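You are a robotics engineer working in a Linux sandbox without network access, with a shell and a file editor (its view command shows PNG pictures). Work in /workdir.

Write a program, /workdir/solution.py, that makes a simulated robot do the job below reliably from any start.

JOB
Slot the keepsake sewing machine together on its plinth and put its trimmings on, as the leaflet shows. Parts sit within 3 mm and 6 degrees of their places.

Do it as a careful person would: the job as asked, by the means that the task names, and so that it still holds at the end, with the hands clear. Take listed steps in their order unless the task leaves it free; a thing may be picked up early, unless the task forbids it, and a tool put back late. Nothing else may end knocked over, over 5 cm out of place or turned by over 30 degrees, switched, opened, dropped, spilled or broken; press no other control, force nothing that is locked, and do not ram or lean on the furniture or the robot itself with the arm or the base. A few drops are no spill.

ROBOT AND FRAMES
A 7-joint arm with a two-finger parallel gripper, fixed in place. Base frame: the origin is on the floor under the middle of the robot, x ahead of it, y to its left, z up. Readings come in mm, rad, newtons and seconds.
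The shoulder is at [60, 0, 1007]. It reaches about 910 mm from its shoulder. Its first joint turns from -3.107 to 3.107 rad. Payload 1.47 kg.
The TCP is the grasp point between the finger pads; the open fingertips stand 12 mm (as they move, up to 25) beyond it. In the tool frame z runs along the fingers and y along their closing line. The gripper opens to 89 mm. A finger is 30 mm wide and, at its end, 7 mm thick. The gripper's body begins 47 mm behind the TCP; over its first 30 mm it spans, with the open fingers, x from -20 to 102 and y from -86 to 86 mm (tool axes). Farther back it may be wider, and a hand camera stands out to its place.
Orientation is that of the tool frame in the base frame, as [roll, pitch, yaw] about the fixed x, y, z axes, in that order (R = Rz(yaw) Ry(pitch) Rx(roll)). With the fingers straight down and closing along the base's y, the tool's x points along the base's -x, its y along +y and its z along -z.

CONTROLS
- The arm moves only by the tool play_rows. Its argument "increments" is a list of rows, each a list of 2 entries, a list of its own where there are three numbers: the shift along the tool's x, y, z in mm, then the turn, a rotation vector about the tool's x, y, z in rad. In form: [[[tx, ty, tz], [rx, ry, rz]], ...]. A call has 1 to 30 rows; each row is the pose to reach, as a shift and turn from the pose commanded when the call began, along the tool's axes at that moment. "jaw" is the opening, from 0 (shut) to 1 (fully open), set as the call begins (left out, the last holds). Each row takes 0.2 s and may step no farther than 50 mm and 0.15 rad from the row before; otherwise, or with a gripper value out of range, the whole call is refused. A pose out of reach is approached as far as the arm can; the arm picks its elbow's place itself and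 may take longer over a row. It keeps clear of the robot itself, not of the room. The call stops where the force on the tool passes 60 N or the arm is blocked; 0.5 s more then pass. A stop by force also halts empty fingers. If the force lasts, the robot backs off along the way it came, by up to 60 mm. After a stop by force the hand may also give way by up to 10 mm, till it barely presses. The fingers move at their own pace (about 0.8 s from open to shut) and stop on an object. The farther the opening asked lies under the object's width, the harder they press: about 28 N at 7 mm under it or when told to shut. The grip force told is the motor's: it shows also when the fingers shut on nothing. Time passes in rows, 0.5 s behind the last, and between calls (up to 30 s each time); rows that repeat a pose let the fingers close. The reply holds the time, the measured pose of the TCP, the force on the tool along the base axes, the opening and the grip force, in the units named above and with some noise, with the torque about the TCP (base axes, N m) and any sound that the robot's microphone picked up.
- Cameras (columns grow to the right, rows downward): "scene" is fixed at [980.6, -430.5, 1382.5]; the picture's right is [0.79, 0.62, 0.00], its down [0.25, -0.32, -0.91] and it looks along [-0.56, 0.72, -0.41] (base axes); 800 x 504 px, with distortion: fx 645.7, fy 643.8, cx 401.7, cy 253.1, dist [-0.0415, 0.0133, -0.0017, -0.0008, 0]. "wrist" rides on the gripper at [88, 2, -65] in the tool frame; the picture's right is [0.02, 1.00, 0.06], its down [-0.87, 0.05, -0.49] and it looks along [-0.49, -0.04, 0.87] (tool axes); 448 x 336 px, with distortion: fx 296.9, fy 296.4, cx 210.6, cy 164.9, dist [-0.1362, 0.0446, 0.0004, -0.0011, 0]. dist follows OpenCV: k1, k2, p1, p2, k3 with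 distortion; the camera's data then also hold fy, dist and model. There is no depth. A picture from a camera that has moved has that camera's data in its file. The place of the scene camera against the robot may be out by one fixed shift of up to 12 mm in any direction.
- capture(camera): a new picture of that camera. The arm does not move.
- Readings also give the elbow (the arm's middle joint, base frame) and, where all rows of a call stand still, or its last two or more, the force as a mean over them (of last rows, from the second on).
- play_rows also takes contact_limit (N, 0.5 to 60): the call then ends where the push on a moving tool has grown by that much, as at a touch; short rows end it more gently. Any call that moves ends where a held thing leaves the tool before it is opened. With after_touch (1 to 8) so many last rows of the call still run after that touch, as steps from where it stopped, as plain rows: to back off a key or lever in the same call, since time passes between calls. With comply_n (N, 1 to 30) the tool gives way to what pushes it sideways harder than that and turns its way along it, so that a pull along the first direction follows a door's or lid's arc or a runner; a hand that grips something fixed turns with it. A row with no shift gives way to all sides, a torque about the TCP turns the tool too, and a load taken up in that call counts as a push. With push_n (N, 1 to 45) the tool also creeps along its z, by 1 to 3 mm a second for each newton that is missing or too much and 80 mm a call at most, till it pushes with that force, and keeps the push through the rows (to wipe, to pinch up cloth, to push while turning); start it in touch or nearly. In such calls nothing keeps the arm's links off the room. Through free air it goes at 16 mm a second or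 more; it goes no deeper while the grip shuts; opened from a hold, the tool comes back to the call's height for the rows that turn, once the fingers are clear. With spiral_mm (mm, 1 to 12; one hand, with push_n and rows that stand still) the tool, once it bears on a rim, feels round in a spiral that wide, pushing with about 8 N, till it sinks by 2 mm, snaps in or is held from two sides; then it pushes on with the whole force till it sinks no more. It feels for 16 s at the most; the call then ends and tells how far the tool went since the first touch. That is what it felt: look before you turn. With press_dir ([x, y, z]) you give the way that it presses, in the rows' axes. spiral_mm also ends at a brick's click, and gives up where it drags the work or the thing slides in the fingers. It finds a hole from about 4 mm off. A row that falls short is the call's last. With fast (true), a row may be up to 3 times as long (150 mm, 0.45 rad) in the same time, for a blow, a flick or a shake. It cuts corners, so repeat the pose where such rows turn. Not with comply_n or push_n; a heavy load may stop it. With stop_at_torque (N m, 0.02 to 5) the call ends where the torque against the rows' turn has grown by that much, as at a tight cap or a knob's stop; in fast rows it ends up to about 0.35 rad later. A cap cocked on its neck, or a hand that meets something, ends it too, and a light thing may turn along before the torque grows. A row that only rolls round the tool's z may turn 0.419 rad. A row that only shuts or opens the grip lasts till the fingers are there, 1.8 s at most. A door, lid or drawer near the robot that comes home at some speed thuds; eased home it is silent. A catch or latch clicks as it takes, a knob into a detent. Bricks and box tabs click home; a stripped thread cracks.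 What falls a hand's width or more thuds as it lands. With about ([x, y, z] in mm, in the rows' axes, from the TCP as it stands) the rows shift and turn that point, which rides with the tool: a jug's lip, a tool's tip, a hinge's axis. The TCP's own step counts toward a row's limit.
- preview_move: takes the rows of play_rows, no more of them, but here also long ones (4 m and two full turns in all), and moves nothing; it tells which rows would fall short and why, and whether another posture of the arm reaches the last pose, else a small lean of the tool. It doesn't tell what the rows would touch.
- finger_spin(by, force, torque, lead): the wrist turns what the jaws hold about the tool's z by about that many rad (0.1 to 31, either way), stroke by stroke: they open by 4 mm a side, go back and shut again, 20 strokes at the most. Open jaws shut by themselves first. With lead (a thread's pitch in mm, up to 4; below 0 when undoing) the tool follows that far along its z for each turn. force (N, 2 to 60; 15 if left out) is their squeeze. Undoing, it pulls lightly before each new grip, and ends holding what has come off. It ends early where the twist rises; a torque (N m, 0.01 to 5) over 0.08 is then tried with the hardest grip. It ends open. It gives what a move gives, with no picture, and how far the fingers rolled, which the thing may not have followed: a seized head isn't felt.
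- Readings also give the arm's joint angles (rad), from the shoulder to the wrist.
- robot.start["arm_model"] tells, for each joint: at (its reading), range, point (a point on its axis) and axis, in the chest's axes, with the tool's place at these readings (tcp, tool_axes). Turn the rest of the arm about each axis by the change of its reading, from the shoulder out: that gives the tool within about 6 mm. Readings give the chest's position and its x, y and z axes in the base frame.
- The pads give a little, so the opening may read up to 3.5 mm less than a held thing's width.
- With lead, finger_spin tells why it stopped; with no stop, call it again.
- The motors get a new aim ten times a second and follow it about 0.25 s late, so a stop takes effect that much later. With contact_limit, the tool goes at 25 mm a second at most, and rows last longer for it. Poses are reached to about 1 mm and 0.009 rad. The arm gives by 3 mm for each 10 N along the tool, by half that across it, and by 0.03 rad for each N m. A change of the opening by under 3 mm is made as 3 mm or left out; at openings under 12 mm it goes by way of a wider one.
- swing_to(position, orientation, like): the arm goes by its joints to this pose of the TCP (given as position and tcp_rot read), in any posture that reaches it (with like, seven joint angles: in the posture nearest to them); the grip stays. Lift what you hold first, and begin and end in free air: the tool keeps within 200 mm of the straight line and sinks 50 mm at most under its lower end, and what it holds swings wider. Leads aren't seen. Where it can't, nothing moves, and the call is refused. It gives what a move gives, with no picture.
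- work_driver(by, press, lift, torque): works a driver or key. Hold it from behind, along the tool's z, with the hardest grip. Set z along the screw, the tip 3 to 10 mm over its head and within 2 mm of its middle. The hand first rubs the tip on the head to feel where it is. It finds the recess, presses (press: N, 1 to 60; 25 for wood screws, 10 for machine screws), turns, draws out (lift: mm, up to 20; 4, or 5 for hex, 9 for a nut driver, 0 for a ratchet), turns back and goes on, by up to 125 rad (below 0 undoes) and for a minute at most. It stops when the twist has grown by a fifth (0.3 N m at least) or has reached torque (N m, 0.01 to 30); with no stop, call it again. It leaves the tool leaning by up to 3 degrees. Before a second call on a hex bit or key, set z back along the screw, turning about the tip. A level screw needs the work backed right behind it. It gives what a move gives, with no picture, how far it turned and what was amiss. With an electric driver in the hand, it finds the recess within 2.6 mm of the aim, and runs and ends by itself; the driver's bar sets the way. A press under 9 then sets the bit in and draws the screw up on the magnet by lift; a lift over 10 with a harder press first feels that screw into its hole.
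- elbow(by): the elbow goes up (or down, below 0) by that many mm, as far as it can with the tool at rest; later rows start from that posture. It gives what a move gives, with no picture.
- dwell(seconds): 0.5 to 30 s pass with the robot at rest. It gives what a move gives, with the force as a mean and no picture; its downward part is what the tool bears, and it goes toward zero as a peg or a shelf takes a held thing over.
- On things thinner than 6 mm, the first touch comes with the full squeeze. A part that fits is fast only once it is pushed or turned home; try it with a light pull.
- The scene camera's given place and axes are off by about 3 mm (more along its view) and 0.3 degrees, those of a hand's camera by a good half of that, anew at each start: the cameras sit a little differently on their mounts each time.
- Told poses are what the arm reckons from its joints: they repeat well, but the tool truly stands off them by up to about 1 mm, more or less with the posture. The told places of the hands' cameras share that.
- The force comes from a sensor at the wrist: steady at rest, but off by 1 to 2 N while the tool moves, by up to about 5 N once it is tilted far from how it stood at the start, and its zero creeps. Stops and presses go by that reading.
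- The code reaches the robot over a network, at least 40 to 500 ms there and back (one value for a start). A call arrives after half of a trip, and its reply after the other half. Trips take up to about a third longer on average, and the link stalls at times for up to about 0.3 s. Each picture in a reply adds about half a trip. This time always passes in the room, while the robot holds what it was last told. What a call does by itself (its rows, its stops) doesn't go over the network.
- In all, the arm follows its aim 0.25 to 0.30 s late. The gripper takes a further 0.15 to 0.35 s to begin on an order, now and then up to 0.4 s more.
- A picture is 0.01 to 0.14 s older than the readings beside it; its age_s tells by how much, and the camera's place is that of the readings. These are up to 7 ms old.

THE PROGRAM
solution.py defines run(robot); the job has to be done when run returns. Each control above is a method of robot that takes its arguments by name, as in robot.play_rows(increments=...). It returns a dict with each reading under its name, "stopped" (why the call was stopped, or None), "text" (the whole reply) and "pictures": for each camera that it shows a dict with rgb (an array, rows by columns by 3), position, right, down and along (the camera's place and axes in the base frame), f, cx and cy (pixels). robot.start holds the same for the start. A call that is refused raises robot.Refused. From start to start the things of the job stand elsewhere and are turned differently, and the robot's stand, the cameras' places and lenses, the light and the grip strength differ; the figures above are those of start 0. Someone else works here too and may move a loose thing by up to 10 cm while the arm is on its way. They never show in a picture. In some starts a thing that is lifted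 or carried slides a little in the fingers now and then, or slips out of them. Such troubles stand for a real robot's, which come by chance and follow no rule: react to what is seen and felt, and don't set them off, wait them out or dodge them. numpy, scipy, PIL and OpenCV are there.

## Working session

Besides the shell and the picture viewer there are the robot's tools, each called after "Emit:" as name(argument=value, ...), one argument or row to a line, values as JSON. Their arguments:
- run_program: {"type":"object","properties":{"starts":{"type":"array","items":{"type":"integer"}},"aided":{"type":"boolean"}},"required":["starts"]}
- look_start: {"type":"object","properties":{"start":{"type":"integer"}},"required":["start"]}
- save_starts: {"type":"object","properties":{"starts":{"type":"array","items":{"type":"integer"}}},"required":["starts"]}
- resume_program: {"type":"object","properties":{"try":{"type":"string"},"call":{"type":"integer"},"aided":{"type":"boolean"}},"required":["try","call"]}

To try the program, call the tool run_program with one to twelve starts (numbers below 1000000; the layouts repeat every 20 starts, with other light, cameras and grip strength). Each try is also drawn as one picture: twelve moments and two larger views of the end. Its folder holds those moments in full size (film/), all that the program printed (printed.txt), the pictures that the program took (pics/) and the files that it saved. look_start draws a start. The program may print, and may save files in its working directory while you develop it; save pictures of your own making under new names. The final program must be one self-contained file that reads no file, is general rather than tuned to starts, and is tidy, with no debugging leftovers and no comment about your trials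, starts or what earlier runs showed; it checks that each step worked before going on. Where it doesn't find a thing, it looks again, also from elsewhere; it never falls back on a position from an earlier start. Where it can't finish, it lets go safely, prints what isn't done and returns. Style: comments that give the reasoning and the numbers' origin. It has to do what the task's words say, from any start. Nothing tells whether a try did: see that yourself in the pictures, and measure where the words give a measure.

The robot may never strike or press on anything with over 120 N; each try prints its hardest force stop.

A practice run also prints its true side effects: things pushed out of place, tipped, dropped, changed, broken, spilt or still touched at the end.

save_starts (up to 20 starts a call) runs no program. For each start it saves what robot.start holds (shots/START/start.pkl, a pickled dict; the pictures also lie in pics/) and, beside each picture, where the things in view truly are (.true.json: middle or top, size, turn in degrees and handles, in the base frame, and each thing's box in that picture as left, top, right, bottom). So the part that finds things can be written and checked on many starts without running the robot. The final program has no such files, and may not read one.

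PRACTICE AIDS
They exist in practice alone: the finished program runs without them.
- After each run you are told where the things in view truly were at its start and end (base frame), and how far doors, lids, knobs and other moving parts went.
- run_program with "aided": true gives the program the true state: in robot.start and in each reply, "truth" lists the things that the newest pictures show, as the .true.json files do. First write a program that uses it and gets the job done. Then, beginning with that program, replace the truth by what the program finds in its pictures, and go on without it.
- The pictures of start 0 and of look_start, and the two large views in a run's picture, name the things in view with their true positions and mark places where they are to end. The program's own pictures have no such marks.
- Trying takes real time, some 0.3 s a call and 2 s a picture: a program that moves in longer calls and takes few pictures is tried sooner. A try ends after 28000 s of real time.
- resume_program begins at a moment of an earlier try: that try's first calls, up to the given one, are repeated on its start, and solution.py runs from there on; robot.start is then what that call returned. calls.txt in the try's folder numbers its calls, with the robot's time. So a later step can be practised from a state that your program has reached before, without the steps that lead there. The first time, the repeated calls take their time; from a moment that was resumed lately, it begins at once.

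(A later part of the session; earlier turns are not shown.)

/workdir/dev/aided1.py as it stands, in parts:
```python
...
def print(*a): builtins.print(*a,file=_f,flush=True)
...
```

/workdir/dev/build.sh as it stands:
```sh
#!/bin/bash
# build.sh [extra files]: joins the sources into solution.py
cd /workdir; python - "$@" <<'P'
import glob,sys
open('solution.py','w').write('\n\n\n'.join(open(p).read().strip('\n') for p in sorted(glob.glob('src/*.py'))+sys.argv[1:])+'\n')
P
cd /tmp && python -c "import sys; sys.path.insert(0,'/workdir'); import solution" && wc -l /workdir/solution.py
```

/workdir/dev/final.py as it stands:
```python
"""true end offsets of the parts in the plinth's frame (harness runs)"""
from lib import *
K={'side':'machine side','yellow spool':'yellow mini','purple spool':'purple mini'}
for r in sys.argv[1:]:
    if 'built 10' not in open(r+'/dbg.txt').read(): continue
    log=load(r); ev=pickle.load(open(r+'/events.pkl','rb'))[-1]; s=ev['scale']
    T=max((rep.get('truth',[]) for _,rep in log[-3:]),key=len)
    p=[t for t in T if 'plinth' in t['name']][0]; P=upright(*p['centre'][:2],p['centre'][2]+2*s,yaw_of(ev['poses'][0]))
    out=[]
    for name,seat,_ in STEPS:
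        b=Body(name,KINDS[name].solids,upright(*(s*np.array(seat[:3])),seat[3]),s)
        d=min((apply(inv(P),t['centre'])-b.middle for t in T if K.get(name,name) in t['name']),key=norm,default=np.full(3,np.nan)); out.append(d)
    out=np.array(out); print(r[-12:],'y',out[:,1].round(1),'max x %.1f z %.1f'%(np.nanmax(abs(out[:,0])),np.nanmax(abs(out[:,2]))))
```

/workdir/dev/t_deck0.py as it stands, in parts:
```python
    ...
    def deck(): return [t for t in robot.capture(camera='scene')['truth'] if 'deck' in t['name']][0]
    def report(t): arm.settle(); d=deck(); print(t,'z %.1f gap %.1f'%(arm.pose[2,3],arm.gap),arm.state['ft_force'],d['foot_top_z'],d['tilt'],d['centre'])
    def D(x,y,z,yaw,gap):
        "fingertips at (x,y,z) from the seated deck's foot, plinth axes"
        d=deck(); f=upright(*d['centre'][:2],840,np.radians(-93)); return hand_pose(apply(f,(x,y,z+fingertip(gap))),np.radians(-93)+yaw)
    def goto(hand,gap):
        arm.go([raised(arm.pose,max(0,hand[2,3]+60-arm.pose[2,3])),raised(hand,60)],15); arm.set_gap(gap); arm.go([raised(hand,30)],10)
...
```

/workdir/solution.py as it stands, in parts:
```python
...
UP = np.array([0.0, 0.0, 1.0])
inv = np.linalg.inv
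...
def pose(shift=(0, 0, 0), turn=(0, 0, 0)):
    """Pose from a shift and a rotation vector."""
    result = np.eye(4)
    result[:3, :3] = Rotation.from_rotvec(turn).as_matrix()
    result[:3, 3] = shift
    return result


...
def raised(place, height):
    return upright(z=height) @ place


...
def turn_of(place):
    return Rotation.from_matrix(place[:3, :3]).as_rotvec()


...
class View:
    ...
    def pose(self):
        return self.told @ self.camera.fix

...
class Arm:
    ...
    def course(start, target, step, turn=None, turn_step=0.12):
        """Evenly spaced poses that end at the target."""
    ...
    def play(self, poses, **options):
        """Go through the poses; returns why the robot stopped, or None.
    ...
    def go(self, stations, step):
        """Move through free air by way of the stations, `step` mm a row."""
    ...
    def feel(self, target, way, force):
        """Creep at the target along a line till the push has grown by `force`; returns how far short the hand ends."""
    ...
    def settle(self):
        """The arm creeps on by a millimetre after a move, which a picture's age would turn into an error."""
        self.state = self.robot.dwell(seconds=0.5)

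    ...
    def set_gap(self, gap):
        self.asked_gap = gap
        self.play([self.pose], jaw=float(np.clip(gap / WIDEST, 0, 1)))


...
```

Emit:
run_program(
  starts=[210,211,214,94,301,302,318,326],
  aided=true,
)

```text
start 210: the program ran to its end; ended at 645 s after 362 calls; force stops 0; side effects: none; picture: runs/051_start210/film.png
truly, at the start (base frame, mm): slotted plinth middle [500.0, 293.0, 755.0], turned -28.0 degrees; machine side middle [404.0, 534.0, 794.0], turned -54.0 degrees; machine side middle [365.0, 505.0, 794.0], turned -54.0 degrees; pink head plate middle [294.0, 514.0, 765.0], turned 126.0 degrees; hand wheel middle [344.0, 447.0, 768.0], turned 126.0 degrees; heart sign middle [278.0, 450.0, 766.0], turned 126.0 degrees; spool deck middle [348.0, 308.0, 752.0], turned -13.0 degrees; yellow miniature spool middle [735.0, 231.0, 752.0], turned 77.0 degrees; purple miniature spool middle [400.0, 209.0, 752.0], turned -101.0 degrees; pink pincushion middle [557.0, 362.0, 754.0], turned 144.0 degrees; silver thimble middle [510.0, 187.0, 751.0], turned 124.0 degrees; grey parts stand middle [339.0, 494.0, 749.0], turned -54.0 degrees; keepsake leaflet middle [640.0, 457.0, 881.0], turned -56.0 degrees; small cream petal ring middle [193.0, 608.0, 749.0], turned 13.0 degrees; leaf spray middle [307.0, 674.0, 747.0], turned -56.0 degrees
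truly, at the end (base frame, mm): slotted plinth middle [499.0, 291.0, 755.0], turned -28.0 degrees; machine side middle [506.0, 290.0, 794.0], turned -28.0 degrees; machine side middle [517.0, 310.0, 794.0], turned -28.0 degrees; pink head plate middle [466.0, 324.0, 833.0], turned 62.0 degrees; hand wheel middle [563.0, 272.0, 827.0], turned 62.0 degrees; heart sign middle [483.0, 262.0, 766.0], turned 152.0 degrees; spool deck middle [524.0, 293.0, 847.0], turned -28.0 degrees; yellow miniature spool middle [511.0, 300.0, 851.0], turned 31.0 degrees; purple miniature spool middle [537.0, 286.0, 851.0], turned -145.0 degrees; pink pincushion middle [435.0, 295.0, 770.0], turned -107.0 degrees; silver thimble middle [537.0, 239.0, 767.0], turned 27.0 degrees; grey parts stand middle [339.0, 494.0, 749.0], turned -54.0 degrees; keepsake leaflet middle [640.0, 457.0, 881.0], turned -56.0 degrees; small cream petal ring middle [193.0, 608.0, 749.0], turned 13.0 degrees; leaf spray middle [307.0, 674.0, 747.0], turned -56.0 degrees

start 211: the program ran to its end; ended at 728 s after 402 calls; force stops 0; side effects: none; picture: runs/051_start211/film.png
truly, at the start (base frame, mm): slotted plinth middle [434.0, 332.0, 758.0], turned 130.0 degrees; machine side middle [307.0, 517.0, 797.0], turned -39.0 degrees; machine side middle [277.0, 480.0, 797.0], turned -39.0 degrees; pink head plate middle [271.0, 419.0, 769.0], turned -39.0 degrees; hand wheel middle [207.0, 471.0, 772.0], turned -39.0 degrees; heart sign middle [208.0, 405.0, 769.0], turned 141.0 degrees; spool deck middle [478.0, 164.0, 755.0], turned 77.0 degrees; yellow miniature spool middle [303.0, 264.0, 755.0], turned -22.0 degrees; purple miniature spool middle [396.0, 147.0,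 755.0], turned 52.0 degrees; pink pincushion middle [631.0, 208.0, 757.0], turned 33.0 degrees; silver thimble middle [380.0, 230.0, 755.0], turned 54.0 degrees; grey rest middle [564.0, 185.0, 753.0], turned -65.0 degrees
truly, at the end (base frame, mm): slotted plinth middle [433.0, 333.0, 758.0], turned 130.0 degrees; machine side middle [427.0, 337.0, 797.0], turned 130.0 degrees; machine side middle [409.0, 322.0, 797.0], turned 130.0 degrees; pink head plate middle [450.0, 291.0, 836.0], turned -140.0 degrees; hand wheel middle [381.0, 373.0, 829.0], turned 40.0 degrees; heart sign middle [457.0, 353.0, 769.0], turned -50.0 degrees; spool deck middle [409.0, 341.0, 849.0], turned 130.0 degrees; yellow miniature spool middle [418.0, 330.0, 853.0], turned -3.0 degrees; purple miniature spool middle [399.0, 352.0, 853.0], turned 70.0 degrees; pink pincushion middle [489.0, 306.0, 773.0], turned 95.0 degrees; silver thimble middle [416.0, 393.0, 770.0], turned 73.0 degrees; grey rest middle [564.0, 185.0, 753.0], turned -65.0 degrees
Looking again: stopped in row 4: the held thing left the tool; the commanded pose is now the measured one.

start 214: the program ran to its end; ended at 2954 s after 1577 calls; force stops 0; side effects: none; picture: runs/051_start214/film.png
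truly, at the start (base frame, mm): slotted plinth middle [491.0, 361.0, 758.0], turned -93.0 degrees; machine side middle [317.0, 558.0, 798.0], turned -31.0 degrees; machine side middle [292.0, 517.0, 798.0], turned -31.0 degrees; pink head plate middle [223.0, 498.0, 769.0], turned 149.0 degrees; hand wheel middle [295.0, 455.0, 772.0], turned 149.0 degrees; heart sign middle [233.0, 432.0, 769.0], turned 149.0 degrees; spool deck middle [619.0, 326.0, 763.0], turned 73.0 degrees; yellow miniature spool middle [367.0, 306.0, 755.0], turned 75.0 degrees; purple miniature spool middle [540.0, 177.0, 755.0], turned 18.0 degrees; pink pincushion middle [372.0, 449.0, 758.0], turned -125.0 degrees; silver thimble middle [578.0, 243.0, 755.0], turned -146.0 degrees; grey rest middle [594.0, 325.0, 750.0], turned -77.0 degrees
truly, at the end (base frame, mm): slotted plinth middle [492.0, 360.0, 758.0], turned -93.0 degrees; machine side middle [494.0, 353.0, 798.0], turned -93.0 degrees; machine side middle [517.0, 351.0, 798.0], turned -93.0 degrees; pink head plate middle [508.0, 403.0, 837.0], turned 177.0 degrees; hand wheel middle [503.0, 294.0, 830.0], turned 177.0 degrees; heart sign middle [233.0, 431.0, 769.0], turned 149.0 degrees; spool deck middle [471.0, 224.0, 755.0], turned 49.0 degrees; yellow miniature spool middle [367.0, 306.0, 755.0], turned 75.0 degrees; purple miniature spool middle [540.0, 177.0, 755.0], turned 18.0 degrees; pink pincushion middle [372.0, 449.0, 758.0], turned -125.0 degrees; silver thimble middle [578.0, 243.0, 755.0], turned -146.0 degrees; grey rest middle [594.0, 325.0, 750.0], turned -77.0 degrees
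Looking again: the spool deck does not sit right.
Looking again: the spool deck does not sit right.
Looking again: the fingers met something beside the spool deck.
Looking again: the spool deck does not sit right.
Looking again: the spool deck does not sit right.
Looking again: the spool deck does not sit right.
Looking again: the spool deck does not sit right.
Looking again: the spool deck does not sit right.
Looking again: the spool deck does not sit right.
Looking again: the spool deck is not where it was.
Stopped: the spool deck could not be put in its place.  Not done: spool deck, yellow spool, purple spool, thimble, pincushion, heart sign.

start 94: the program ran to its end; ended at 657 s after 390 calls; force stops 0; side effects: none; picture: runs/051_start94/film.png
truly, at the start (base frame, mm): slotted plinth middle [491.0, 361.0, 758.0], turned -93.0 degrees; machine side middle [317.0, 558.0, 798.0], turned -31.0 degrees; machine side middle [292.0, 517.0, 798.0], turned -31.0 degrees; pink head plate middle [223.0, 498.0, 769.0], turned 149.0 degrees; hand wheel middle [295.0, 455.0, 772.0], turned 149.0 degrees; heart sign middle [233.0, 432.0, 769.0], turned 149.0 degrees; spool deck middle [619.0, 326.0, 763.0], turned 73.0 degrees; yellow miniature spool middle [367.0, 306.0, 755.0], turned 75.0 degrees; purple miniature spool middle [540.0, 177.0, 755.0], turned 18.0 degrees; pink pincushion middle [372.0, 449.0, 758.0], turned -125.0 degrees; silver thimble middle [578.0, 243.0, 755.0], turned -146.0 degrees
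truly, at the end (base frame, mm): slotted plinth middle [491.0, 359.0, 758.0], turned -93.0 degrees; machine side middle [492.0, 352.0, 798.0], turned -93.0 degrees; machine side middle [516.0, 350.0, 798.0], turned -93.0 degrees; pink head plate middle [507.0, 402.0, 837.0], turned 177.0 degrees; hand wheel middle [501.0, 293.0, 830.0], turned 177.0 degrees; heart sign middle [458.0, 360.0, 769.0], turned -93.0 degrees; spool deck middle [503.0, 336.0, 850.0], turned 87.0 degrees; yellow miniature spool middle [505.0, 351.0, 854.0], turned 35.0 degrees; purple miniature spool middle [503.0, 322.0, 854.0], turned -12.0 degrees; silver thimble middle [460.0, 302.0, 770.0], turned -74.0 degrees
Looking again: the spool deck is not where it was.

start 301: the program ran to its end; ended at 820 s after 394 calls; force stops 0; side effects: none; picture: runs/051_start301/film.png
truly, at the start (base frame, mm): slotted plinth middle [425.0, 371.0, 748.0], turned -42.0 degrees; machine side middle [314.0, 526.0, 786.0], turned -34.0 degrees; machine side middle [287.0, 487.0, 786.0], turned -34.0 degrees; pink head plate middle [286.0, 426.0, 758.0], turned 146.0 degrees; hand wheel middle [218.0, 472.0, 761.0], turned 146.0 degrees; heart sign middle [224.0, 406.0, 759.0], turned 146.0 degrees; spool deck middle [656.0, 236.0, 757.0], turned -26.0 degrees; yellow miniature spool middle [404.0, 229.0, 745.0], turned -107.0 degrees; purple miniature spool middle [420.0, 477.0, 745.0], turned -79.0 degrees; pink pincushion middle [519.0, 183.0, 747.0], turned -90.0 degrees; silver thimble middle [562.0, 234.0, 744.0], turned -11.0 degrees; keepsake leaflet middle [592.0, 490.0, 888.0], turned -43.0 degrees; grey parts stand middle [266.0, 468.0, 742.0], turned -34.0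 degrees; grey rest middle [648.0, 233.0, 740.0], turned -77.0 degrees
truly, at the end (base frame, mm): slotted plinth middle [423.0, 369.0, 748.0], turned -42.0 degrees; machine side middle [430.0, 366.0, 786.0], turned -42.0 degrees; machine side middle [445.0, 383.0, 786.0], turned -42.0 degrees; pink head plate middle [400.0, 409.0, 825.0], turned 48.0 degrees; hand wheel middle [480.0, 336.0, 819.0], turned -132.0 degrees; heart sign middle [401.0, 345.0, 759.0], turned 138.0 degrees; spool deck middle [448.0, 365.0, 839.0], turned 138.0 degrees; yellow miniature spool middle [437.0, 374.0, 843.0], turned -150.0 degrees; purple miniature spool middle [458.0, 355.0, 843.0], turned -144.0 degrees; pink pincushion middle [363.0, 389.0, 762.0], turned -114.0 degrees; silver thimble middle [447.0, 310.0, 760.0], turned 73.0 degrees; keepsake leaflet middle [592.0, 490.0, 888.0], turned -43.0 degrees; grey parts stand middle [266.0, 468.0, 742.0], turned -34.0 degrees; grey rest middle [648.0, 233.0, 740.0], turned -77.0 degrees

start 302: the program ran to its end; ended at 661 s after 347 calls; force stops 0; side effects: none; picture: runs/051_start302/film.png
truly, at the start (base frame, mm): slotted plinth middle [411.0, 382.0, 747.0], turned -35.0 degrees; machine side middle [263.0, 517.0, 785.0], turned -55.0 degrees; machine side middle [224.0, 489.0, 785.0], turned -55.0 degrees; pink head plate middle [155.0, 501.0, 757.0], turned 125.0 degrees; hand wheel middle [202.0, 433.0, 760.0], turned 125.0 degrees; heart sign middle [137.0, 437.0, 758.0], turned 125.0 degrees; spool deck middle [556.0, 314.0, 744.0], turned 16.0 degrees; yellow miniature spool middle [274.0, 291.0, 744.0], turned -101.0 degrees; purple miniature spool middle [562.0, 163.0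, 744.0], turned -83.0 degrees; pink pincushion middle [458.0, 210.0, 746.0], turned -158.0 degrees; silver thimble middle [434.0, 460.0, 743.0], turned 60.0 degrees; grey parts stand middle [198.0, 480.0, 741.0], turned -55.0 degrees; small cream petal ring middle [31.0, 528.0, 742.0], turned 36.0 degrees; leaf spray middle [109.0, 633.0, 739.0], turned -33.0 degrees; large red petal ring middle [-40.0, 575.0, 742.0], turned -10.0 degrees; small purple petal ring middle [13.0, 665.0, 741.0], turned 13.0 degrees
truly, at the end (base frame, mm): slotted plinth middle [411.0, 383.0, 747.0], turned -35.0 degrees; machine side middle [418.0, 381.0, 785.0], turned -35.0 degrees; machine side middle [431.0, 400.0, 785.0], turned -35.0 degrees; pink head plate middle [383.0, 419.0, 824.0], turned -125.0 degrees; hand wheel middle [471.0, 358.0, 817.0], turned 55.0 degrees; heart sign middle [392.0, 357.0, 758.0], turned 145.0 degrees; spool deck middle [436.0, 383.0, 837.0], turned -35.0 degrees; yellow miniature spool middle [424.0, 391.0, 841.0], turned -146.0 degrees; purple miniature spool middle [447.0, 375.0, 841.0], turned -112.0 degrees; pink pincushion middle [349.0, 394.0, 761.0], turned -13.0 degrees; silver thimble middle [443.0, 329.0, 759.0], turned -88.0 degrees; grey parts stand middle [198.0, 480.0, 741.0], turned -55.0 degrees; small cream petal ring middle [31.0, 528.0, 742.0], turned 36.0 degrees; leaf spray middle [109.0, 633.0, 739.0], turned -33.0 degrees; large red petal ring middle [-40.0, 575.0, 742.0], turned -10.0 degrees; small purple petal ring middle [13.0, 665.0, 741.0], turned 13.0 degrees

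start 318: the program ran to its end; ended at 662 s after 368 calls; force stops 0; side effects: none; picture: runs/051_start318/film.png
truly, at the start (base frame, mm): slotted plinth middle [262.0, 580.0, 762.0], turned -126.0 degrees; machine side middle [131.0, 726.0, 801.0], turned -29.0 degrees; machine side middle [108.0, 684.0, 801.0], turned -29.0 degrees; pink head plate middle [40.0, 664.0, 773.0], turned 151.0 degrees; hand wheel middle [112.0, 623.0, 776.0], turned 151.0 degrees; heart sign middle [51.0, 598.0, 773.0], turned 151.0 degrees; spool deck middle [409.0, 381.0, 759.0], turned -35.0 degrees; yellow miniature spool middle [309.0, 482.0, 759.0], turned -9.0 degrees; purple miniature spool middle [430.0, 469.0, 759.0], turned 152.0 degrees; pink pincushion middle [340.0, 398.0, 761.0], turned 159.0 degrees; silver thimble middle [425.0, 573.0, 759.0], turned -93.0 degrees; grey rest middle [511.0, 495.0, 757.0], turned -51.0 degrees
truly, at the end (base frame, mm): slotted plinth middle [263.0, 580.0, 762.0], turned -126.0 degrees; machine side middle [261.0, 573.0, 801.0], turned -125.0 degrees; machine side middle [280.0, 560.0, 801.0], turned -126.0 degrees; pink head plate middle [300.0, 608.0, 840.0], turned 144.0 degrees; hand wheel middle [237.0, 519.0, 833.0], turned 144.0 degrees; heart sign middle [237.0, 599.0, 773.0], turned 54.0 degrees; spool deck middle [262.0, 555.0, 854.0], turned 54.0 degrees; yellow miniature spool middle [270.0, 566.0, 857.0], turned -21.0 degrees; purple miniature spool middle [253.0, 543.0, 857.0], turned 110.0 degrees; pink pincushion middle [275.0, 643.0, 777.0], turned -80.0 degrees; silver thimble middle [209.0, 549.0, 774.0], turned -166.0 degrees; grey rest middle [511.0, 495.0, 757.0], turned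 -51.0 degrees

start 326: the program ran to its end; ended at 639 s after 342 calls; force stops 0; side effects: none; picture: runs/051_start326/film.png
truly, at the start (base frame, mm): slotted plinth middle [487.0, 507.0, 761.0], turned -53.0 degrees; machine side middle [375.0, 675.0, 800.0], turned -31.0 degrees; machine side middle [350.0, 633.0, 800.0], turned -31.0 degrees; pink head plate middle [281.0, 615.0, 771.0], turned 149.0 degrees; hand wheel middle [353.0, 572.0, 774.0], turned 149.0 degrees; heart sign middle [291.0, 548.0, 772.0], turned 149.0 degrees; spool deck middle [431.0, 340.0, 758.0], turned 34.0 degrees; yellow miniature spool middle [538.0, 408.0, 758.0], turned 25.0 degrees; purple miniature spool middle [524.0, 304.0, 758.0], turned -47.0 degrees; pink pincushion middle [384.0, 396.0, 760.0], turned -38.0 degrees; silver thimble middle [596.0, 254.0, 757.0], turned -94.0 degrees; small cream petal ring middle [162.0, 687.0, 755.0], turned 20.0 degrees; large red petal ring middle [106.0, 751.0, 756.0], turned -26.0 degrees; grey parts stand middle [330.0, 613.0, 755.0], turned -31.0 degrees
truly, at the end (base frame, mm): slotted plinth middle [486.0, 508.0, 761.0], turned -53.0 degrees; machine side middle [492.0, 503.0, 800.0], turned -53.0 degrees; machine side middle [510.0, 517.0, 800.0], turned -53.0 degrees; pink head plate middle [470.0, 551.0, 839.0], turned -143.0 degrees; hand wheel middle [536.0, 464.0, 832.0], turned -143.0 degrees; heart sign middle [460.0, 488.0, 772.0], turned 127.0 degrees; spool deck middle [510.0, 499.0, 853.0], turned -53.0 degrees; yellow miniature spool middle [501.0, 510.0, 857.0], turned 30.0 degrees; purple miniature spool middle [519.0, 487.0, 857.0], turned -48.0 degrees; pink pincushion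 middle [430.0, 537.0, 775.0], turned -82.0 degrees; silver thimble middle [500.0, 445.0, 773.0], turned -158.0 degrees; small cream petal ring middle [162.0, 687.0, 755.0], turned 20.0 degrees; large red petal ring middle [106.0, 751.0, 756.0], turned -26.0 degrees; grey parts stand middle [330.0, 614.0, 755.0], turned -31.0 degrees
```

```bash
cd /workdir; dev/build.sh; sed -n '/^== spool deck/,$p' runs/051_start214/dbg.txt | grep "press\|sits\|SETBACK\|transfer" | cut -c1-140 | head -70; echo; sed -n '/^== spool deck/,/^== yellow/p' runs/051_start94/dbg.txt | grep "press\|sits\|SETBACK" | cut -c1-140; cd dev; python3 final.py ../runs/051*
```

```text
2037 /workdir/solution.py
  [e37 p45] transfer spool deck -> plinth cost 0.9 w33 open43 lean 0.13 room 4.0
     press 3.0 (3.1, [0, 0, 1]) (3.0, [0, 0, 1])
     press 3.1 (3.5, [0, -1, 1]) (3.0, [0, -1, 1]) (3.1, [0, -1, 1])
     press 3.3 (3.4, [0, 0, 1]) (3.0, [0, -1, 1]) (2.9, [0, 0, 1])
     press 3.5 (3.5, [0, 0, 1]) (3.5, [0, 0, 1])
     press 3.5 (3.3, [0, 0, 1]) (3.2, [0, 2, 2])
     press 3.5 (3.3, [0, -1, 1]) (3.2, [0, 0, 1])
     press 3.3 (4.0, [0, 0, 0]) (3.0, [0, 0, 1]) (3.4, [0, -1, 1])
     press 3.3 (3.6, [0, 1, 2]) (3.4, [0, 0, 1])
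     press 3.4 (3.4, [0, 0, 1]) (3.4, [0, -1, 1])
     press 5.9 (5.9, [0, 0, 1]) (5.9, [0, 0, 1])
     press 5.9 (6.0, [0, 0, 1]) (5.9, [0, 0, 1])
     press 3.8 (3.6, [0, 1, 1]) (3.4, [0, 1, 2])
     press 5.9 (5.8, [0, 0, 1]) (5.9, [0, 0, 1])
     press 3.0 (5.2, [0, 0, 0]) (3.1, [0, 2, 2]) (3.2, [0, 2, 3]) (3.3, [0, 2, 3])
     press 5.9 (5.8, [0, 0, 1]) (5.9, [0, 0, 1])
     press 5.7 (5.8, [0, 0, 1]) (5.7, [0, 0, 1])
     press 4.0 (3.4, [0, 1, 1]) (3.2, [0, 1, 2])
     press 5.4 (5.7, [0, 0, 1]) (5.5, [0, 0, 1])
     press 3.5 (3.4, [0, 2, 2]) (3.4, [0, 2, 3])
     press 4.6 (5.0, [0, 0, 0]) (4.7, [0, 0, 1])
     press 3.8 (6.0, [0, 0, 1]) (3.3, [0, 1, 1]) (3.2, [0, 2, 1]) (3.2, [0, 1, 2])
     press -0.2 (-0.0, [0, 1, 1])
  [e88 p98] transfer spool deck -> plinth cost 0.0 w33 open43 lean 0.00 room 3.8
     press 2.1 (2.6, [0, 0, 1]) (1.7, [0, 0, 1])
  [e95 p106] sits False 0.5 [  0.3   0.2   3.1   0.2   1.3 179.8] err[ 0.7 -0.4 -4.3] t0/0
  [e97 p108] sits False 0.49 [  -0.3    0.4    3.5    1.5    0.6 -179.9] err[ 0.7 -0.4 -4.3] t0/0
  SETBACK the spool deck does not sit right
  [e110 p118] sits False 0.39 [  -0.    -0.3   -0.1   -0.1    5.1 -179.7] err[ 0.5 -0.3  0. ] t2/0
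  [e112 p118] transfer spool deck -> plinth cost 0.1 w33 open43 lean 0.03 room 4.0
     press 3.3 (3.6, [0, 0, 0]) (3.4, [0, 0, 0])
     press 3.2 (3.2, [0, 0, 1]) (3.2, [0, 0, 1])
     press 3.0 (3.1, [0, 0, 1]) (3.0, [0, 0, 1])
     press 3.2 (3.1, [0, 1, 1]) (3.0, [0, 2, 1])
     press 3.1 (3.1, [0, 0, 0]) (3.1, [0, 2, 1])
     press 2.9 (2.8, [0, 0, 1]) (2.8, [0, 1, 1])
     press 3.4 (3.1, [0, 0, 1]) (2.9, [0, 2, 2])
     press 3.0 (2.8, [0, 0, 1]) (3.0, [0, 0, 0])
     press 2.0 (1.9, [0, 2, 2]) (1.8, [0, 2, 3])
  [e135 p142] sits False 0.41 [ -0.1  -1.6   3.1   1.2   7.5 179.6] err[-0.3 -0.7 -3.5] t0/5
  [e137 p144] sits False 0.33 [ -0.1  -1.5   3.1  -1.    7.5 179.5] err[-0.3 -0.7 -3.5] t0/5
  SETBACK the spool deck does not sit right
  [e150 p154] sits False 0.36 [-0.1 -1.2 -0.3  0.5 -0.6  0.4] err[-0.3 -0.4  0. ] t4/5
  [e152 p154] transfer spool deck -> plinth cost 0.1 w33 open43 lean 0.07 room 4.0
  SETBACK the fingers met something beside the spool deck
  [e166 p166] sits False 0.35 [  -0.1   -1.5   -0.4   -1.8  -14.  -179.1] err[-0.3 -0.3 -0.1] t5/6
  [e168 p166] transfer spool deck -> plinth cost 0.2 w33 open43 lean 0.09 room 4.0
     press 3.8 (3.7, [0, 0, 1]) (3.8, [0, 0, 1])
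     press 3.7 (3.9, [0, 1, 1]) (3.8, [0, 0, 1])
     press 2.1 (2.6, [0, 0, 1]) (1.9, [0, 0, 1]) (2.0, [0, 0, 0])
  [e179 p178] sits False 0.41 [  -0.     1.4    3.3    0.1    2.5 -179.6] err[ 0.2 -1.2 -4.5] t0/0
  [e181 p180] sits False 0.34 [  -0.2    1.5    3.1    2.9    1.8 -179.8] err[ 0.2 -1.2 -4.5] t0/0
  SETBACK the spool deck does not sit right
  [e194 p190] sits False 0.39 [ 0.  -0.6  0.1  1.4  0.4  0.2] err[-0.   0.6 -0.1] t1/0
  [e196 p190] transfer spool deck -> plinth cost 0.0 w33 open43 lean 0.01 room 4.0
     press 2.4 (2.6, [0, 0, 0]) (2.5, [0, 1, 1])
  [e203 p198] sits False 0.49 [ -0.   -0.1   3.5   0.6   3.1 179.7] err[ 0.1 -0.5 -4.3] t0/1
  [e205 p200] sits False 0.42 [  -0.    -0.5    3.8    1.4   -4.8 -179.9] err[ 0.1 -0.5 -4.3] t0/1
  SETBACK the spool deck does not sit right
  [e218 p210] sits False 0.38 [  0.   -0.7  -0.    0.3  -1.9 179.8] err[-0.1  0.2 -0.2] t0/1
  [e220 p210] transfer spool deck -> plinth cost 0.0 w33 open43 lean 0.00 room 4.0
     press 3.9 (4.0, [0, 0, 0]) (3.9, [0, 0, 1])
     press 4.4 (4.9, [0, 0, 1]) (4.7, [0, 1, 0])
     press 2.7 (2.8, [0, 0, 0]) (2.7, [0, 0, 1])
     press 4.6 (4.9, [0, 0, 1]) (4.7, [0, 1, 0])
     press 2.2 (4.7, [0, 0, 0]) (2.5, [0, 1, 0]) (2.4, [0, 0, 0])
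  [e235 p226] sits False 0.42 [  0.    0.4   3.3   0.1   2.  179.8] err[ 0.4 -0.7 -4.3] t0/1
  [e237 p228] sits False 0.46 [  -0.5    0.4    3.8    0.4   -4.4 -179.9] err[ 0.4 -0.7 -4.3] t0/1
  SETBACK the spool deck does not sit right
  [e250 p238] sits False 0.38 [   0.    -0.9   -0.    -0.4    2.5 -179.9] err[-0.1  0.8 -0.2] t0/1

  SETBACK the spool deck is not where it was
     press -0.7 (-0.7, [0, 0, 1])
  [e58 p65] sits True 0.65 [ 0.1 -0.1 -0.1 -0.3 -0.   0.1] err[ 0.1  0.3 -0.5] t0/0
051_start210 y [ 0.   0.5 -0.3  0.2  0.1  0.   0.1 -0.5  0.2 -0.1] max x 0.5 z 0.6
051_start211 y [ 0.7  0.1  0.5  0.9 -0.1  0.1  0.6  1.3  1.   1.2] max x 1.1 z 0.7
051_start301 y [ 0.3  0.6  0.7  0.6  0.5 -0.3 -0.2 -0.7  1.1 -0.1] max x 0.5 z 1.0
051_start302 y [0.6 0.4 0.5 0.  0.8 0.6 0.5 0.3 0.6 0.2] max x 1.0 z 1.0
051_start318 y [ 0.4  0.5  0.4  0.8  0.2  0.3 -0.1  1.   0.2  0.6] max x 1.2 z 0.5
051_start326 y [-0.6 -0.2 -0.3 -0.3  0.2 -0.4  0.1  0.1 -0.   0. ] max x 1.0 z 1.2
/051_start94 y [ 0.3 -0.6  0.3 -0.2 -0.4  0.8  0.3 -1.  -0.8 -0.1] max x 1.1 z 0.8
```

```bash
cd /workdir && cat > dev/t_deck.py <<'EOF'
def trial():
    h=D(0,0,3,np.pi/2,43); goto(h,43); arm.feel(raised(h,-3),UP,3)
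    arm.go([raised(arm.pose,1.5)],3); arm.set_gap(0); arm.settle()
    h0=arm.pose
    def done(t):
        report(t); d=deck(); print('   ',(arm.pose-h0)[:3,3],np.degrees(turn_of(arm.pose@inv(h0))),d['yaw'],arm.state['torque']); return d['centre'][2]<852 and d['tilt']<3
    def wave(t,r,f):
        k=np.sin(np.arange(1,29)*2*np.pi/28)
        arm.state=rob.play_rows(increments=[[(a*np.array(t)).tolist(),(a*np.array(r)).tolist()] for a in k],push_n=f)
    for f,(name,t,r) in itertools.product((12,25),(('twist',(0,0,0),(0,0,.08)),('twist2',(0,0,0),(0,0,-.2)),('along',(0,6,0),(0,0,0)),('across',(9,0,0),(0,0,0)))):
        wave(t,r,f)
        if done('%s %d'%(name,f)): break
    arm.play(arm.course(arm.pose,raised(arm.pose,f/2.8),8))
    arm.set_gap(43); arm.play(arm.course(arm.pose,raised(arm.pose,45),8))
EOF
dev/build.sh dev/t_deck0.py dev/t_deck.py
```

```text
2076 /workdir/solution.py
```

Emit:
resume_program(
  try="036_start214",
  call=447,
  aided=true,
)

```text
start 214: the program ran to its end; ended at 821 s after 45 calls; force stops 0; side effects: none; picture: runs/052_start214/film.png
truly, at the start (base frame, mm): slotted plinth middle [491.0, 361.0, 758.0], turned -93.0 degrees; machine side middle [317.0, 558.0, 798.0], turned -31.0 degrees; machine side middle [292.0, 517.0, 798.0], turned -31.0 degrees; pink head plate middle [223.0, 498.0, 769.0], turned 149.0 degrees; hand wheel middle [295.0, 455.0, 772.0], turned 149.0 degrees; heart sign middle [233.0, 432.0, 769.0], turned 149.0 degrees; spool deck middle [619.0, 326.0, 763.0], turned 73.0 degrees; yellow miniature spool middle [367.0, 306.0, 755.0], turned 75.0 degrees; purple miniature spool middle [540.0, 177.0, 755.0], turned 18.0 degrees; pink pincushion middle [372.0, 449.0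, 758.0], turned -125.0 degrees; silver thimble middle [578.0, 243.0, 755.0], turned -146.0 degrees; grey rest middle [594.0, 325.0, 750.0], turned -77.0 degrees
truly, at the end (base frame, mm): slotted plinth middle [496.0, 364.0, 758.0], turned -96.0 degrees; machine side middle [497.0, 357.0, 798.0], turned -96.0 degrees; machine side middle [520.0, 354.0, 798.0], turned -96.0 degrees; pink head plate middle [514.0, 407.0, 837.0], turned 174.0 degrees; hand wheel middle [503.0, 298.0, 830.0], turned 174.0 degrees; heart sign middle [233.0, 432.0, 769.0], turned 149.0 degrees; spool deck middle [507.0, 342.0, 853.0], turned 84.0 degrees; yellow miniature spool middle [367.0, 306.0, 755.0], turned 75.0 degrees; purple miniature spool middle [540.0, 177.0, 755.0], turned 18.0 degrees; pink pincushion middle [372.0, 449.0, 758.0], turned -125.0 degrees; silver thimble middle [578.0, 243.0, 755.0], turned -146.0 degrees; grey rest middle [593.0, 325.0, 750.0], turned -77.0 degrees; keepsake leaflet middle [549.0, 573.0, 897.0], turned -34.0 degrees; grey parts stand middle [272.0, 497.0, 752.0], turned -31.0 degrees
twist 12 z 871.8 gap 31.5 [-0.1, -0.8, 11.3] [843.0, 864.0] 0 [503.0, 339.0, 854.0]
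    [ 1.4  1.  -0.4] [ 0.4 -0.1  0.1] 87.0 [-0.11, 0.03, 0.08]
twist2 12 z 871.8 gap 31.5 [-0.2, 0.2, 12.2] [843.0, 865.0] 0 [504.0, 339.0, 854.0]
    [ 2.4  1.5 -0.4] [ 0.5 -0.5 -0.6] 87.0 [0.03, 0.09, -0.42]
along 12 z 871.9 gap 31.5 [0.1, 1.8, 10.4] [843.0, 864.0] 0 [503.0, 340.0, 854.0]
    [ 0.8  2.9 -0.3] [ 0.5 -0.3 -0.1] 87.0 [0.04, 0.07, -0.1]
across 12 z 872.0 gap 31.5 [0.0, 0.9, 12.2] [843.0, 864.0] 0 [503.0, 340.0, 854.0]
    [ 1.6  2.1 -0.2] [ 0.5 -0.3 -0.1] 87.0 [-0.03, 0.09, -0.1]
twist 25 z 871.7 gap 31.5 [0.1, -1.8, 24.1] [843.0, 865.0] 1 [507.0, 340.0, 854.0]
    [ 4.2  2.3 -0.5] [ 0.8 -0.8  0.1] 86.0 [-0.04, 0.27, 0.03]
twist2 25 z 871.7 gap 31.5 [0.7, 0.4, 25.7] [842.0, 865.0] 1 [508.0, 341.0, 854.0]
    [ 5.3  3.8 -0.5] [ 1.  -0.8 -1.5] 84.0 [0.05, 0.23, -0.81]
along 25 z 871.7 gap 31.5 [0.5, 0.7, 23.5] [843.0, 865.0] 1 [507.0, 341.0, 854.0]
    [ 4.7  3.7 -0.5] [ 0.7 -0.7 -0.3] 85.0 [-0.11, 0.17, -0.23]
across 25 z 871.8 gap 31.5 [0.0, -0.6, 24.9] [842.0, 865.0] 1 [507.0, 341.0, 854.0]
    [ 4.8  3.3 -0.4] [ 0.9 -0.7 -0.4] 85.0 [-0.03, 0.23, -0.15]
```

```bash
cd /workdir && cat > dev/t_deck.py <<'EOF'
def trial():
    h=D(0,0,3,np.pi/2,43); goto(h,43); arm.feel(raised(h,-3),UP,3)
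    arm.go([raised(arm.pose,1.5)],3); arm.set_gap(0); arm.settle()
    h0=arm.pose
    def done(t):
        report(t); d=deck(); return d['centre'][2]<852 and d['tilt']<3
    for lift,over in ((2,6),(2,10),(2,14),(10,6),(10,10),(20,10),(20,14)):
        arm.go([raised(h0,lift+2)],3); arm.go([raised(h0,lift)],3)
        stopped=arm.play([raised(h0,-over)])
        ok=done('tap %d %d %s'%(lift,over,stopped))
        arm.play([raised(arm.pose,max(0,arm.state['ft_force'][2])/2.6)])
        if ok: break
    arm.set_gap(43); arm.play(arm.course(arm.pose,raised(arm.pose,45),8))
EOF
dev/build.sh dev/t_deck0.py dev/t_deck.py
```

```text
2075 /workdir/solution.py
```

Emit:
resume_program(
  try="036_start214",
  call=447,
  aided=true,
)

```text
start 214: the program crashed; ended at 770 s after 32 calls; force stops 0; side effects: keep deck is still touched; picture: runs/053_start214/film.png
truly, at the start (base frame, mm): slotted plinth middle [491.0, 361.0, 758.0], turned -93.0 degrees; machine side middle [317.0, 558.0, 798.0], turned -31.0 degrees; machine side middle [292.0, 517.0, 798.0], turned -31.0 degrees; pink head plate middle [223.0, 498.0, 769.0], turned 149.0 degrees; hand wheel middle [295.0, 455.0, 772.0], turned 149.0 degrees; heart sign middle [233.0, 432.0, 769.0], turned 149.0 degrees; spool deck middle [619.0, 326.0, 763.0], turned 73.0 degrees; yellow miniature spool middle [367.0, 306.0, 755.0], turned 75.0 degrees; purple miniature spool middle [540.0, 177.0, 755.0], turned 18.0 degrees; pink pincushion middle [372.0, 449.0, 758.0], turned -125.0 degrees; silver thimble middle [578.0, 243.0, 755.0], turned -146.0 degrees; grey rest middle [594.0, 325.0, 750.0], turned -77.0 degrees
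truly, at the end (base frame, mm): slotted plinth middle [490.0, 361.0, 758.0], turned -93.0 degrees; machine side middle [491.0, 354.0, 798.0], turned -93.0 degrees; machine side middle [514.0, 353.0, 798.0], turned -93.0 degrees; pink head plate middle [505.0, 405.0, 837.0], turned 177.0 degrees; hand wheel middle [500.0, 296.0, 830.0], turned 177.0 degrees; heart sign middle [233.0, 432.0, 769.0], turned 149.0 degrees; spool deck middle [499.0, 339.0, 860.0], turned 87.0 degrees; yellow miniature spool middle [367.0, 306.0, 755.0], turned 75.0 degrees; purple miniature spool middle [540.0, 177.0, 755.0], turned 18.0 degrees; pink pincushion middle [372.0, 449.0, 758.0], turned -125.0 degrees; silver thimble middle [578.0, 243.0, 755.0], turned -146.0 degrees; grey rest middle [593.0, 325.0, 750.0], turned -77.0 degrees; keepsake leaflet middle [549.0, 573.0, 897.0], turned -34.0 degrees; grey parts stand middle [272.0, 497.0, 752.0], turned -31.0 degrees
tap 2 6 None z 871.8 gap 32.0 [-0.3, -1.0, 8.2] [843.0, 864.0] 0 [503.0, 339.0, 854.0]
tap 2 10 None z 872.0 gap 32.0 [-0.2, -3.4, 14.1] [843.0, 864.0] 0 [504.0, 339.0, 854.0]
tap 2 14 None z 871.7 gap 32.0 [-0.3, -4.8, 18.0] [843.0, 864.0] 0 [506.0, 339.0, 854.0]
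Traceback (most recent call last):
  File "solution.py", line 2060, in run
    rob=robot; trial()
               ~~~~~^^
  File "solution.py", line 2070, in trial
    arm.go([raised(h0,lift+2)],3); arm.go([raised(h0,lift)],3)
    ~~~~~~^^^^^^^^^^^^^^^^^^^^^^^
  File "solution.py", line 1028, in go
    raise OutOfReach("the arm fell short")
<run_path>.OutOfReach: the arm fell short
```

```bash
cd /workdir && cat > dev/t_deck.py <<'EOF'
def trial():
    h=D(0,0,3,np.pi/2,43); goto(h,43); arm.feel(raised(h,-3),UP,3)
    arm.go([raised(arm.pose,1.5)],3); arm.set_gap(0); arm.settle()
    h0=arm.pose
    def done(t):
        report(t); d=deck(); return d['centre'][2]<852 and d['tilt']<3
    def rows(*zs): arm.state=rob.play_rows(increments=[[[0,0,z],[0,0,0]] for z in zs]); return arm.state['stopped']
    for lift,over in ((10,8),(10,14),(20,10),(20,16),(30,16)):
        for more in (2,0): arm.play(arm.course(arm.pose,raised(h0,lift+more),4))
        stopped=rows(lift+over)
        ok=done('tap %d %d %s'%(lift,over,stopped))
        if not stopped: rows(-over+3*ok)
        if ok or stopped: break
    arm.set_gap(43); arm.play(arm.course(arm.pose,raised(arm.pose,45),8))
EOF
dev/build.sh dev/t_deck0.py dev/t_deck.py
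```

```text
2076 /workdir/solution.py
```

Emit:
resume_program(
  try="036_start214",
  call=447,
  aided=true,
)

```text
start 214: the program ran to its end; ended at 788 s after 46 calls; force stops 1, the hardest at 139 N; side effects: none; picture: runs/054_start214/film.png
truly, at the start (base frame, mm): slotted plinth middle [491.0, 361.0, 758.0], turned -93.0 degrees; machine side middle [317.0, 558.0, 798.0], turned -31.0 degrees; machine side middle [292.0, 517.0, 798.0], turned -31.0 degrees; pink head plate middle [223.0, 498.0, 769.0], turned 149.0 degrees; hand wheel middle [295.0, 455.0, 772.0], turned 149.0 degrees; heart sign middle [233.0, 432.0, 769.0], turned 149.0 degrees; spool deck middle [619.0, 326.0, 763.0], turned 73.0 degrees; yellow miniature spool middle [367.0, 306.0, 755.0], turned 75.0 degrees; purple miniature spool middle [540.0, 177.0, 755.0], turned 18.0 degrees; pink pincushion middle [372.0, 449.0, 758.0], turned -125.0 degrees; silver thimble middle [578.0, 243.0, 755.0], turned -146.0 degrees; grey rest middle [594.0, 325.0, 750.0], turned -77.0 degrees
truly, at the end (base frame, mm): slotted plinth middle [489.0, 360.0, 758.0], turned -93.0 degrees; machine side middle [491.0, 353.0, 798.0], turned -93.0 degrees; machine side middle [514.0, 352.0, 798.0], turned -93.0 degrees; pink head plate middle [505.0, 404.0, 837.0], turned 177.0 degrees; hand wheel middle [499.0, 294.0, 830.0], turned 177.0 degrees; heart sign middle [233.0, 432.0, 769.0], turned 149.0 degrees; spool deck middle [502.0, 338.0, 854.0], turned 87.0 degrees; yellow miniature spool middle [367.0, 306.0, 755.0], turned 75.0 degrees; purple miniature spool middle [540.0, 177.0, 755.0], turned 18.0 degrees; pink pincushion middle [372.0, 449.0, 758.0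], turned -125.0 degrees; silver thimble middle [578.0, 243.0, 755.0], turned -146.0 degrees; grey rest middle [593.0, 325.0, 750.0], turned -77.0 degrees; keepsake leaflet middle [549.0, 573.0, 897.0], turned -34.0 degrees; grey parts stand middle [272.0, 497.0, 752.0], turned -31.0 degrees
tap 10 8 None z 871.8 gap 32.0 [-0.6, -2.7, 11.0] [843.0, 864.0] 0 [504.0, 337.0, 854.0]
tap 10 14 None z 871.8 gap 32.0 [-0.5, -3.3, 18.4] [843.0, 864.0] 0 [506.0, 337.0, 854.0]
tap 20 10 None z 871.7 gap 32.0 [-0.1, -1.5, 15.0] [843.0, 864.0] 0 [505.0, 338.0, 854.0]
tap 20 16 None z 871.8 gap 32.0 [-0.3, -4.5, 23.4] [843.0, 864.0] 0 [507.0, 338.0, 854.0]
tap 30 16 stopped in row 1: the force on the tool passed its limit at 139 N (the readings are from after the stop); the commanded pose is now the measured one z 871.8 gap 32.0 [0.2, 0.5, 0.2] [843.0, 865.0] 0 [502.0, 338.0, 854.0]
```

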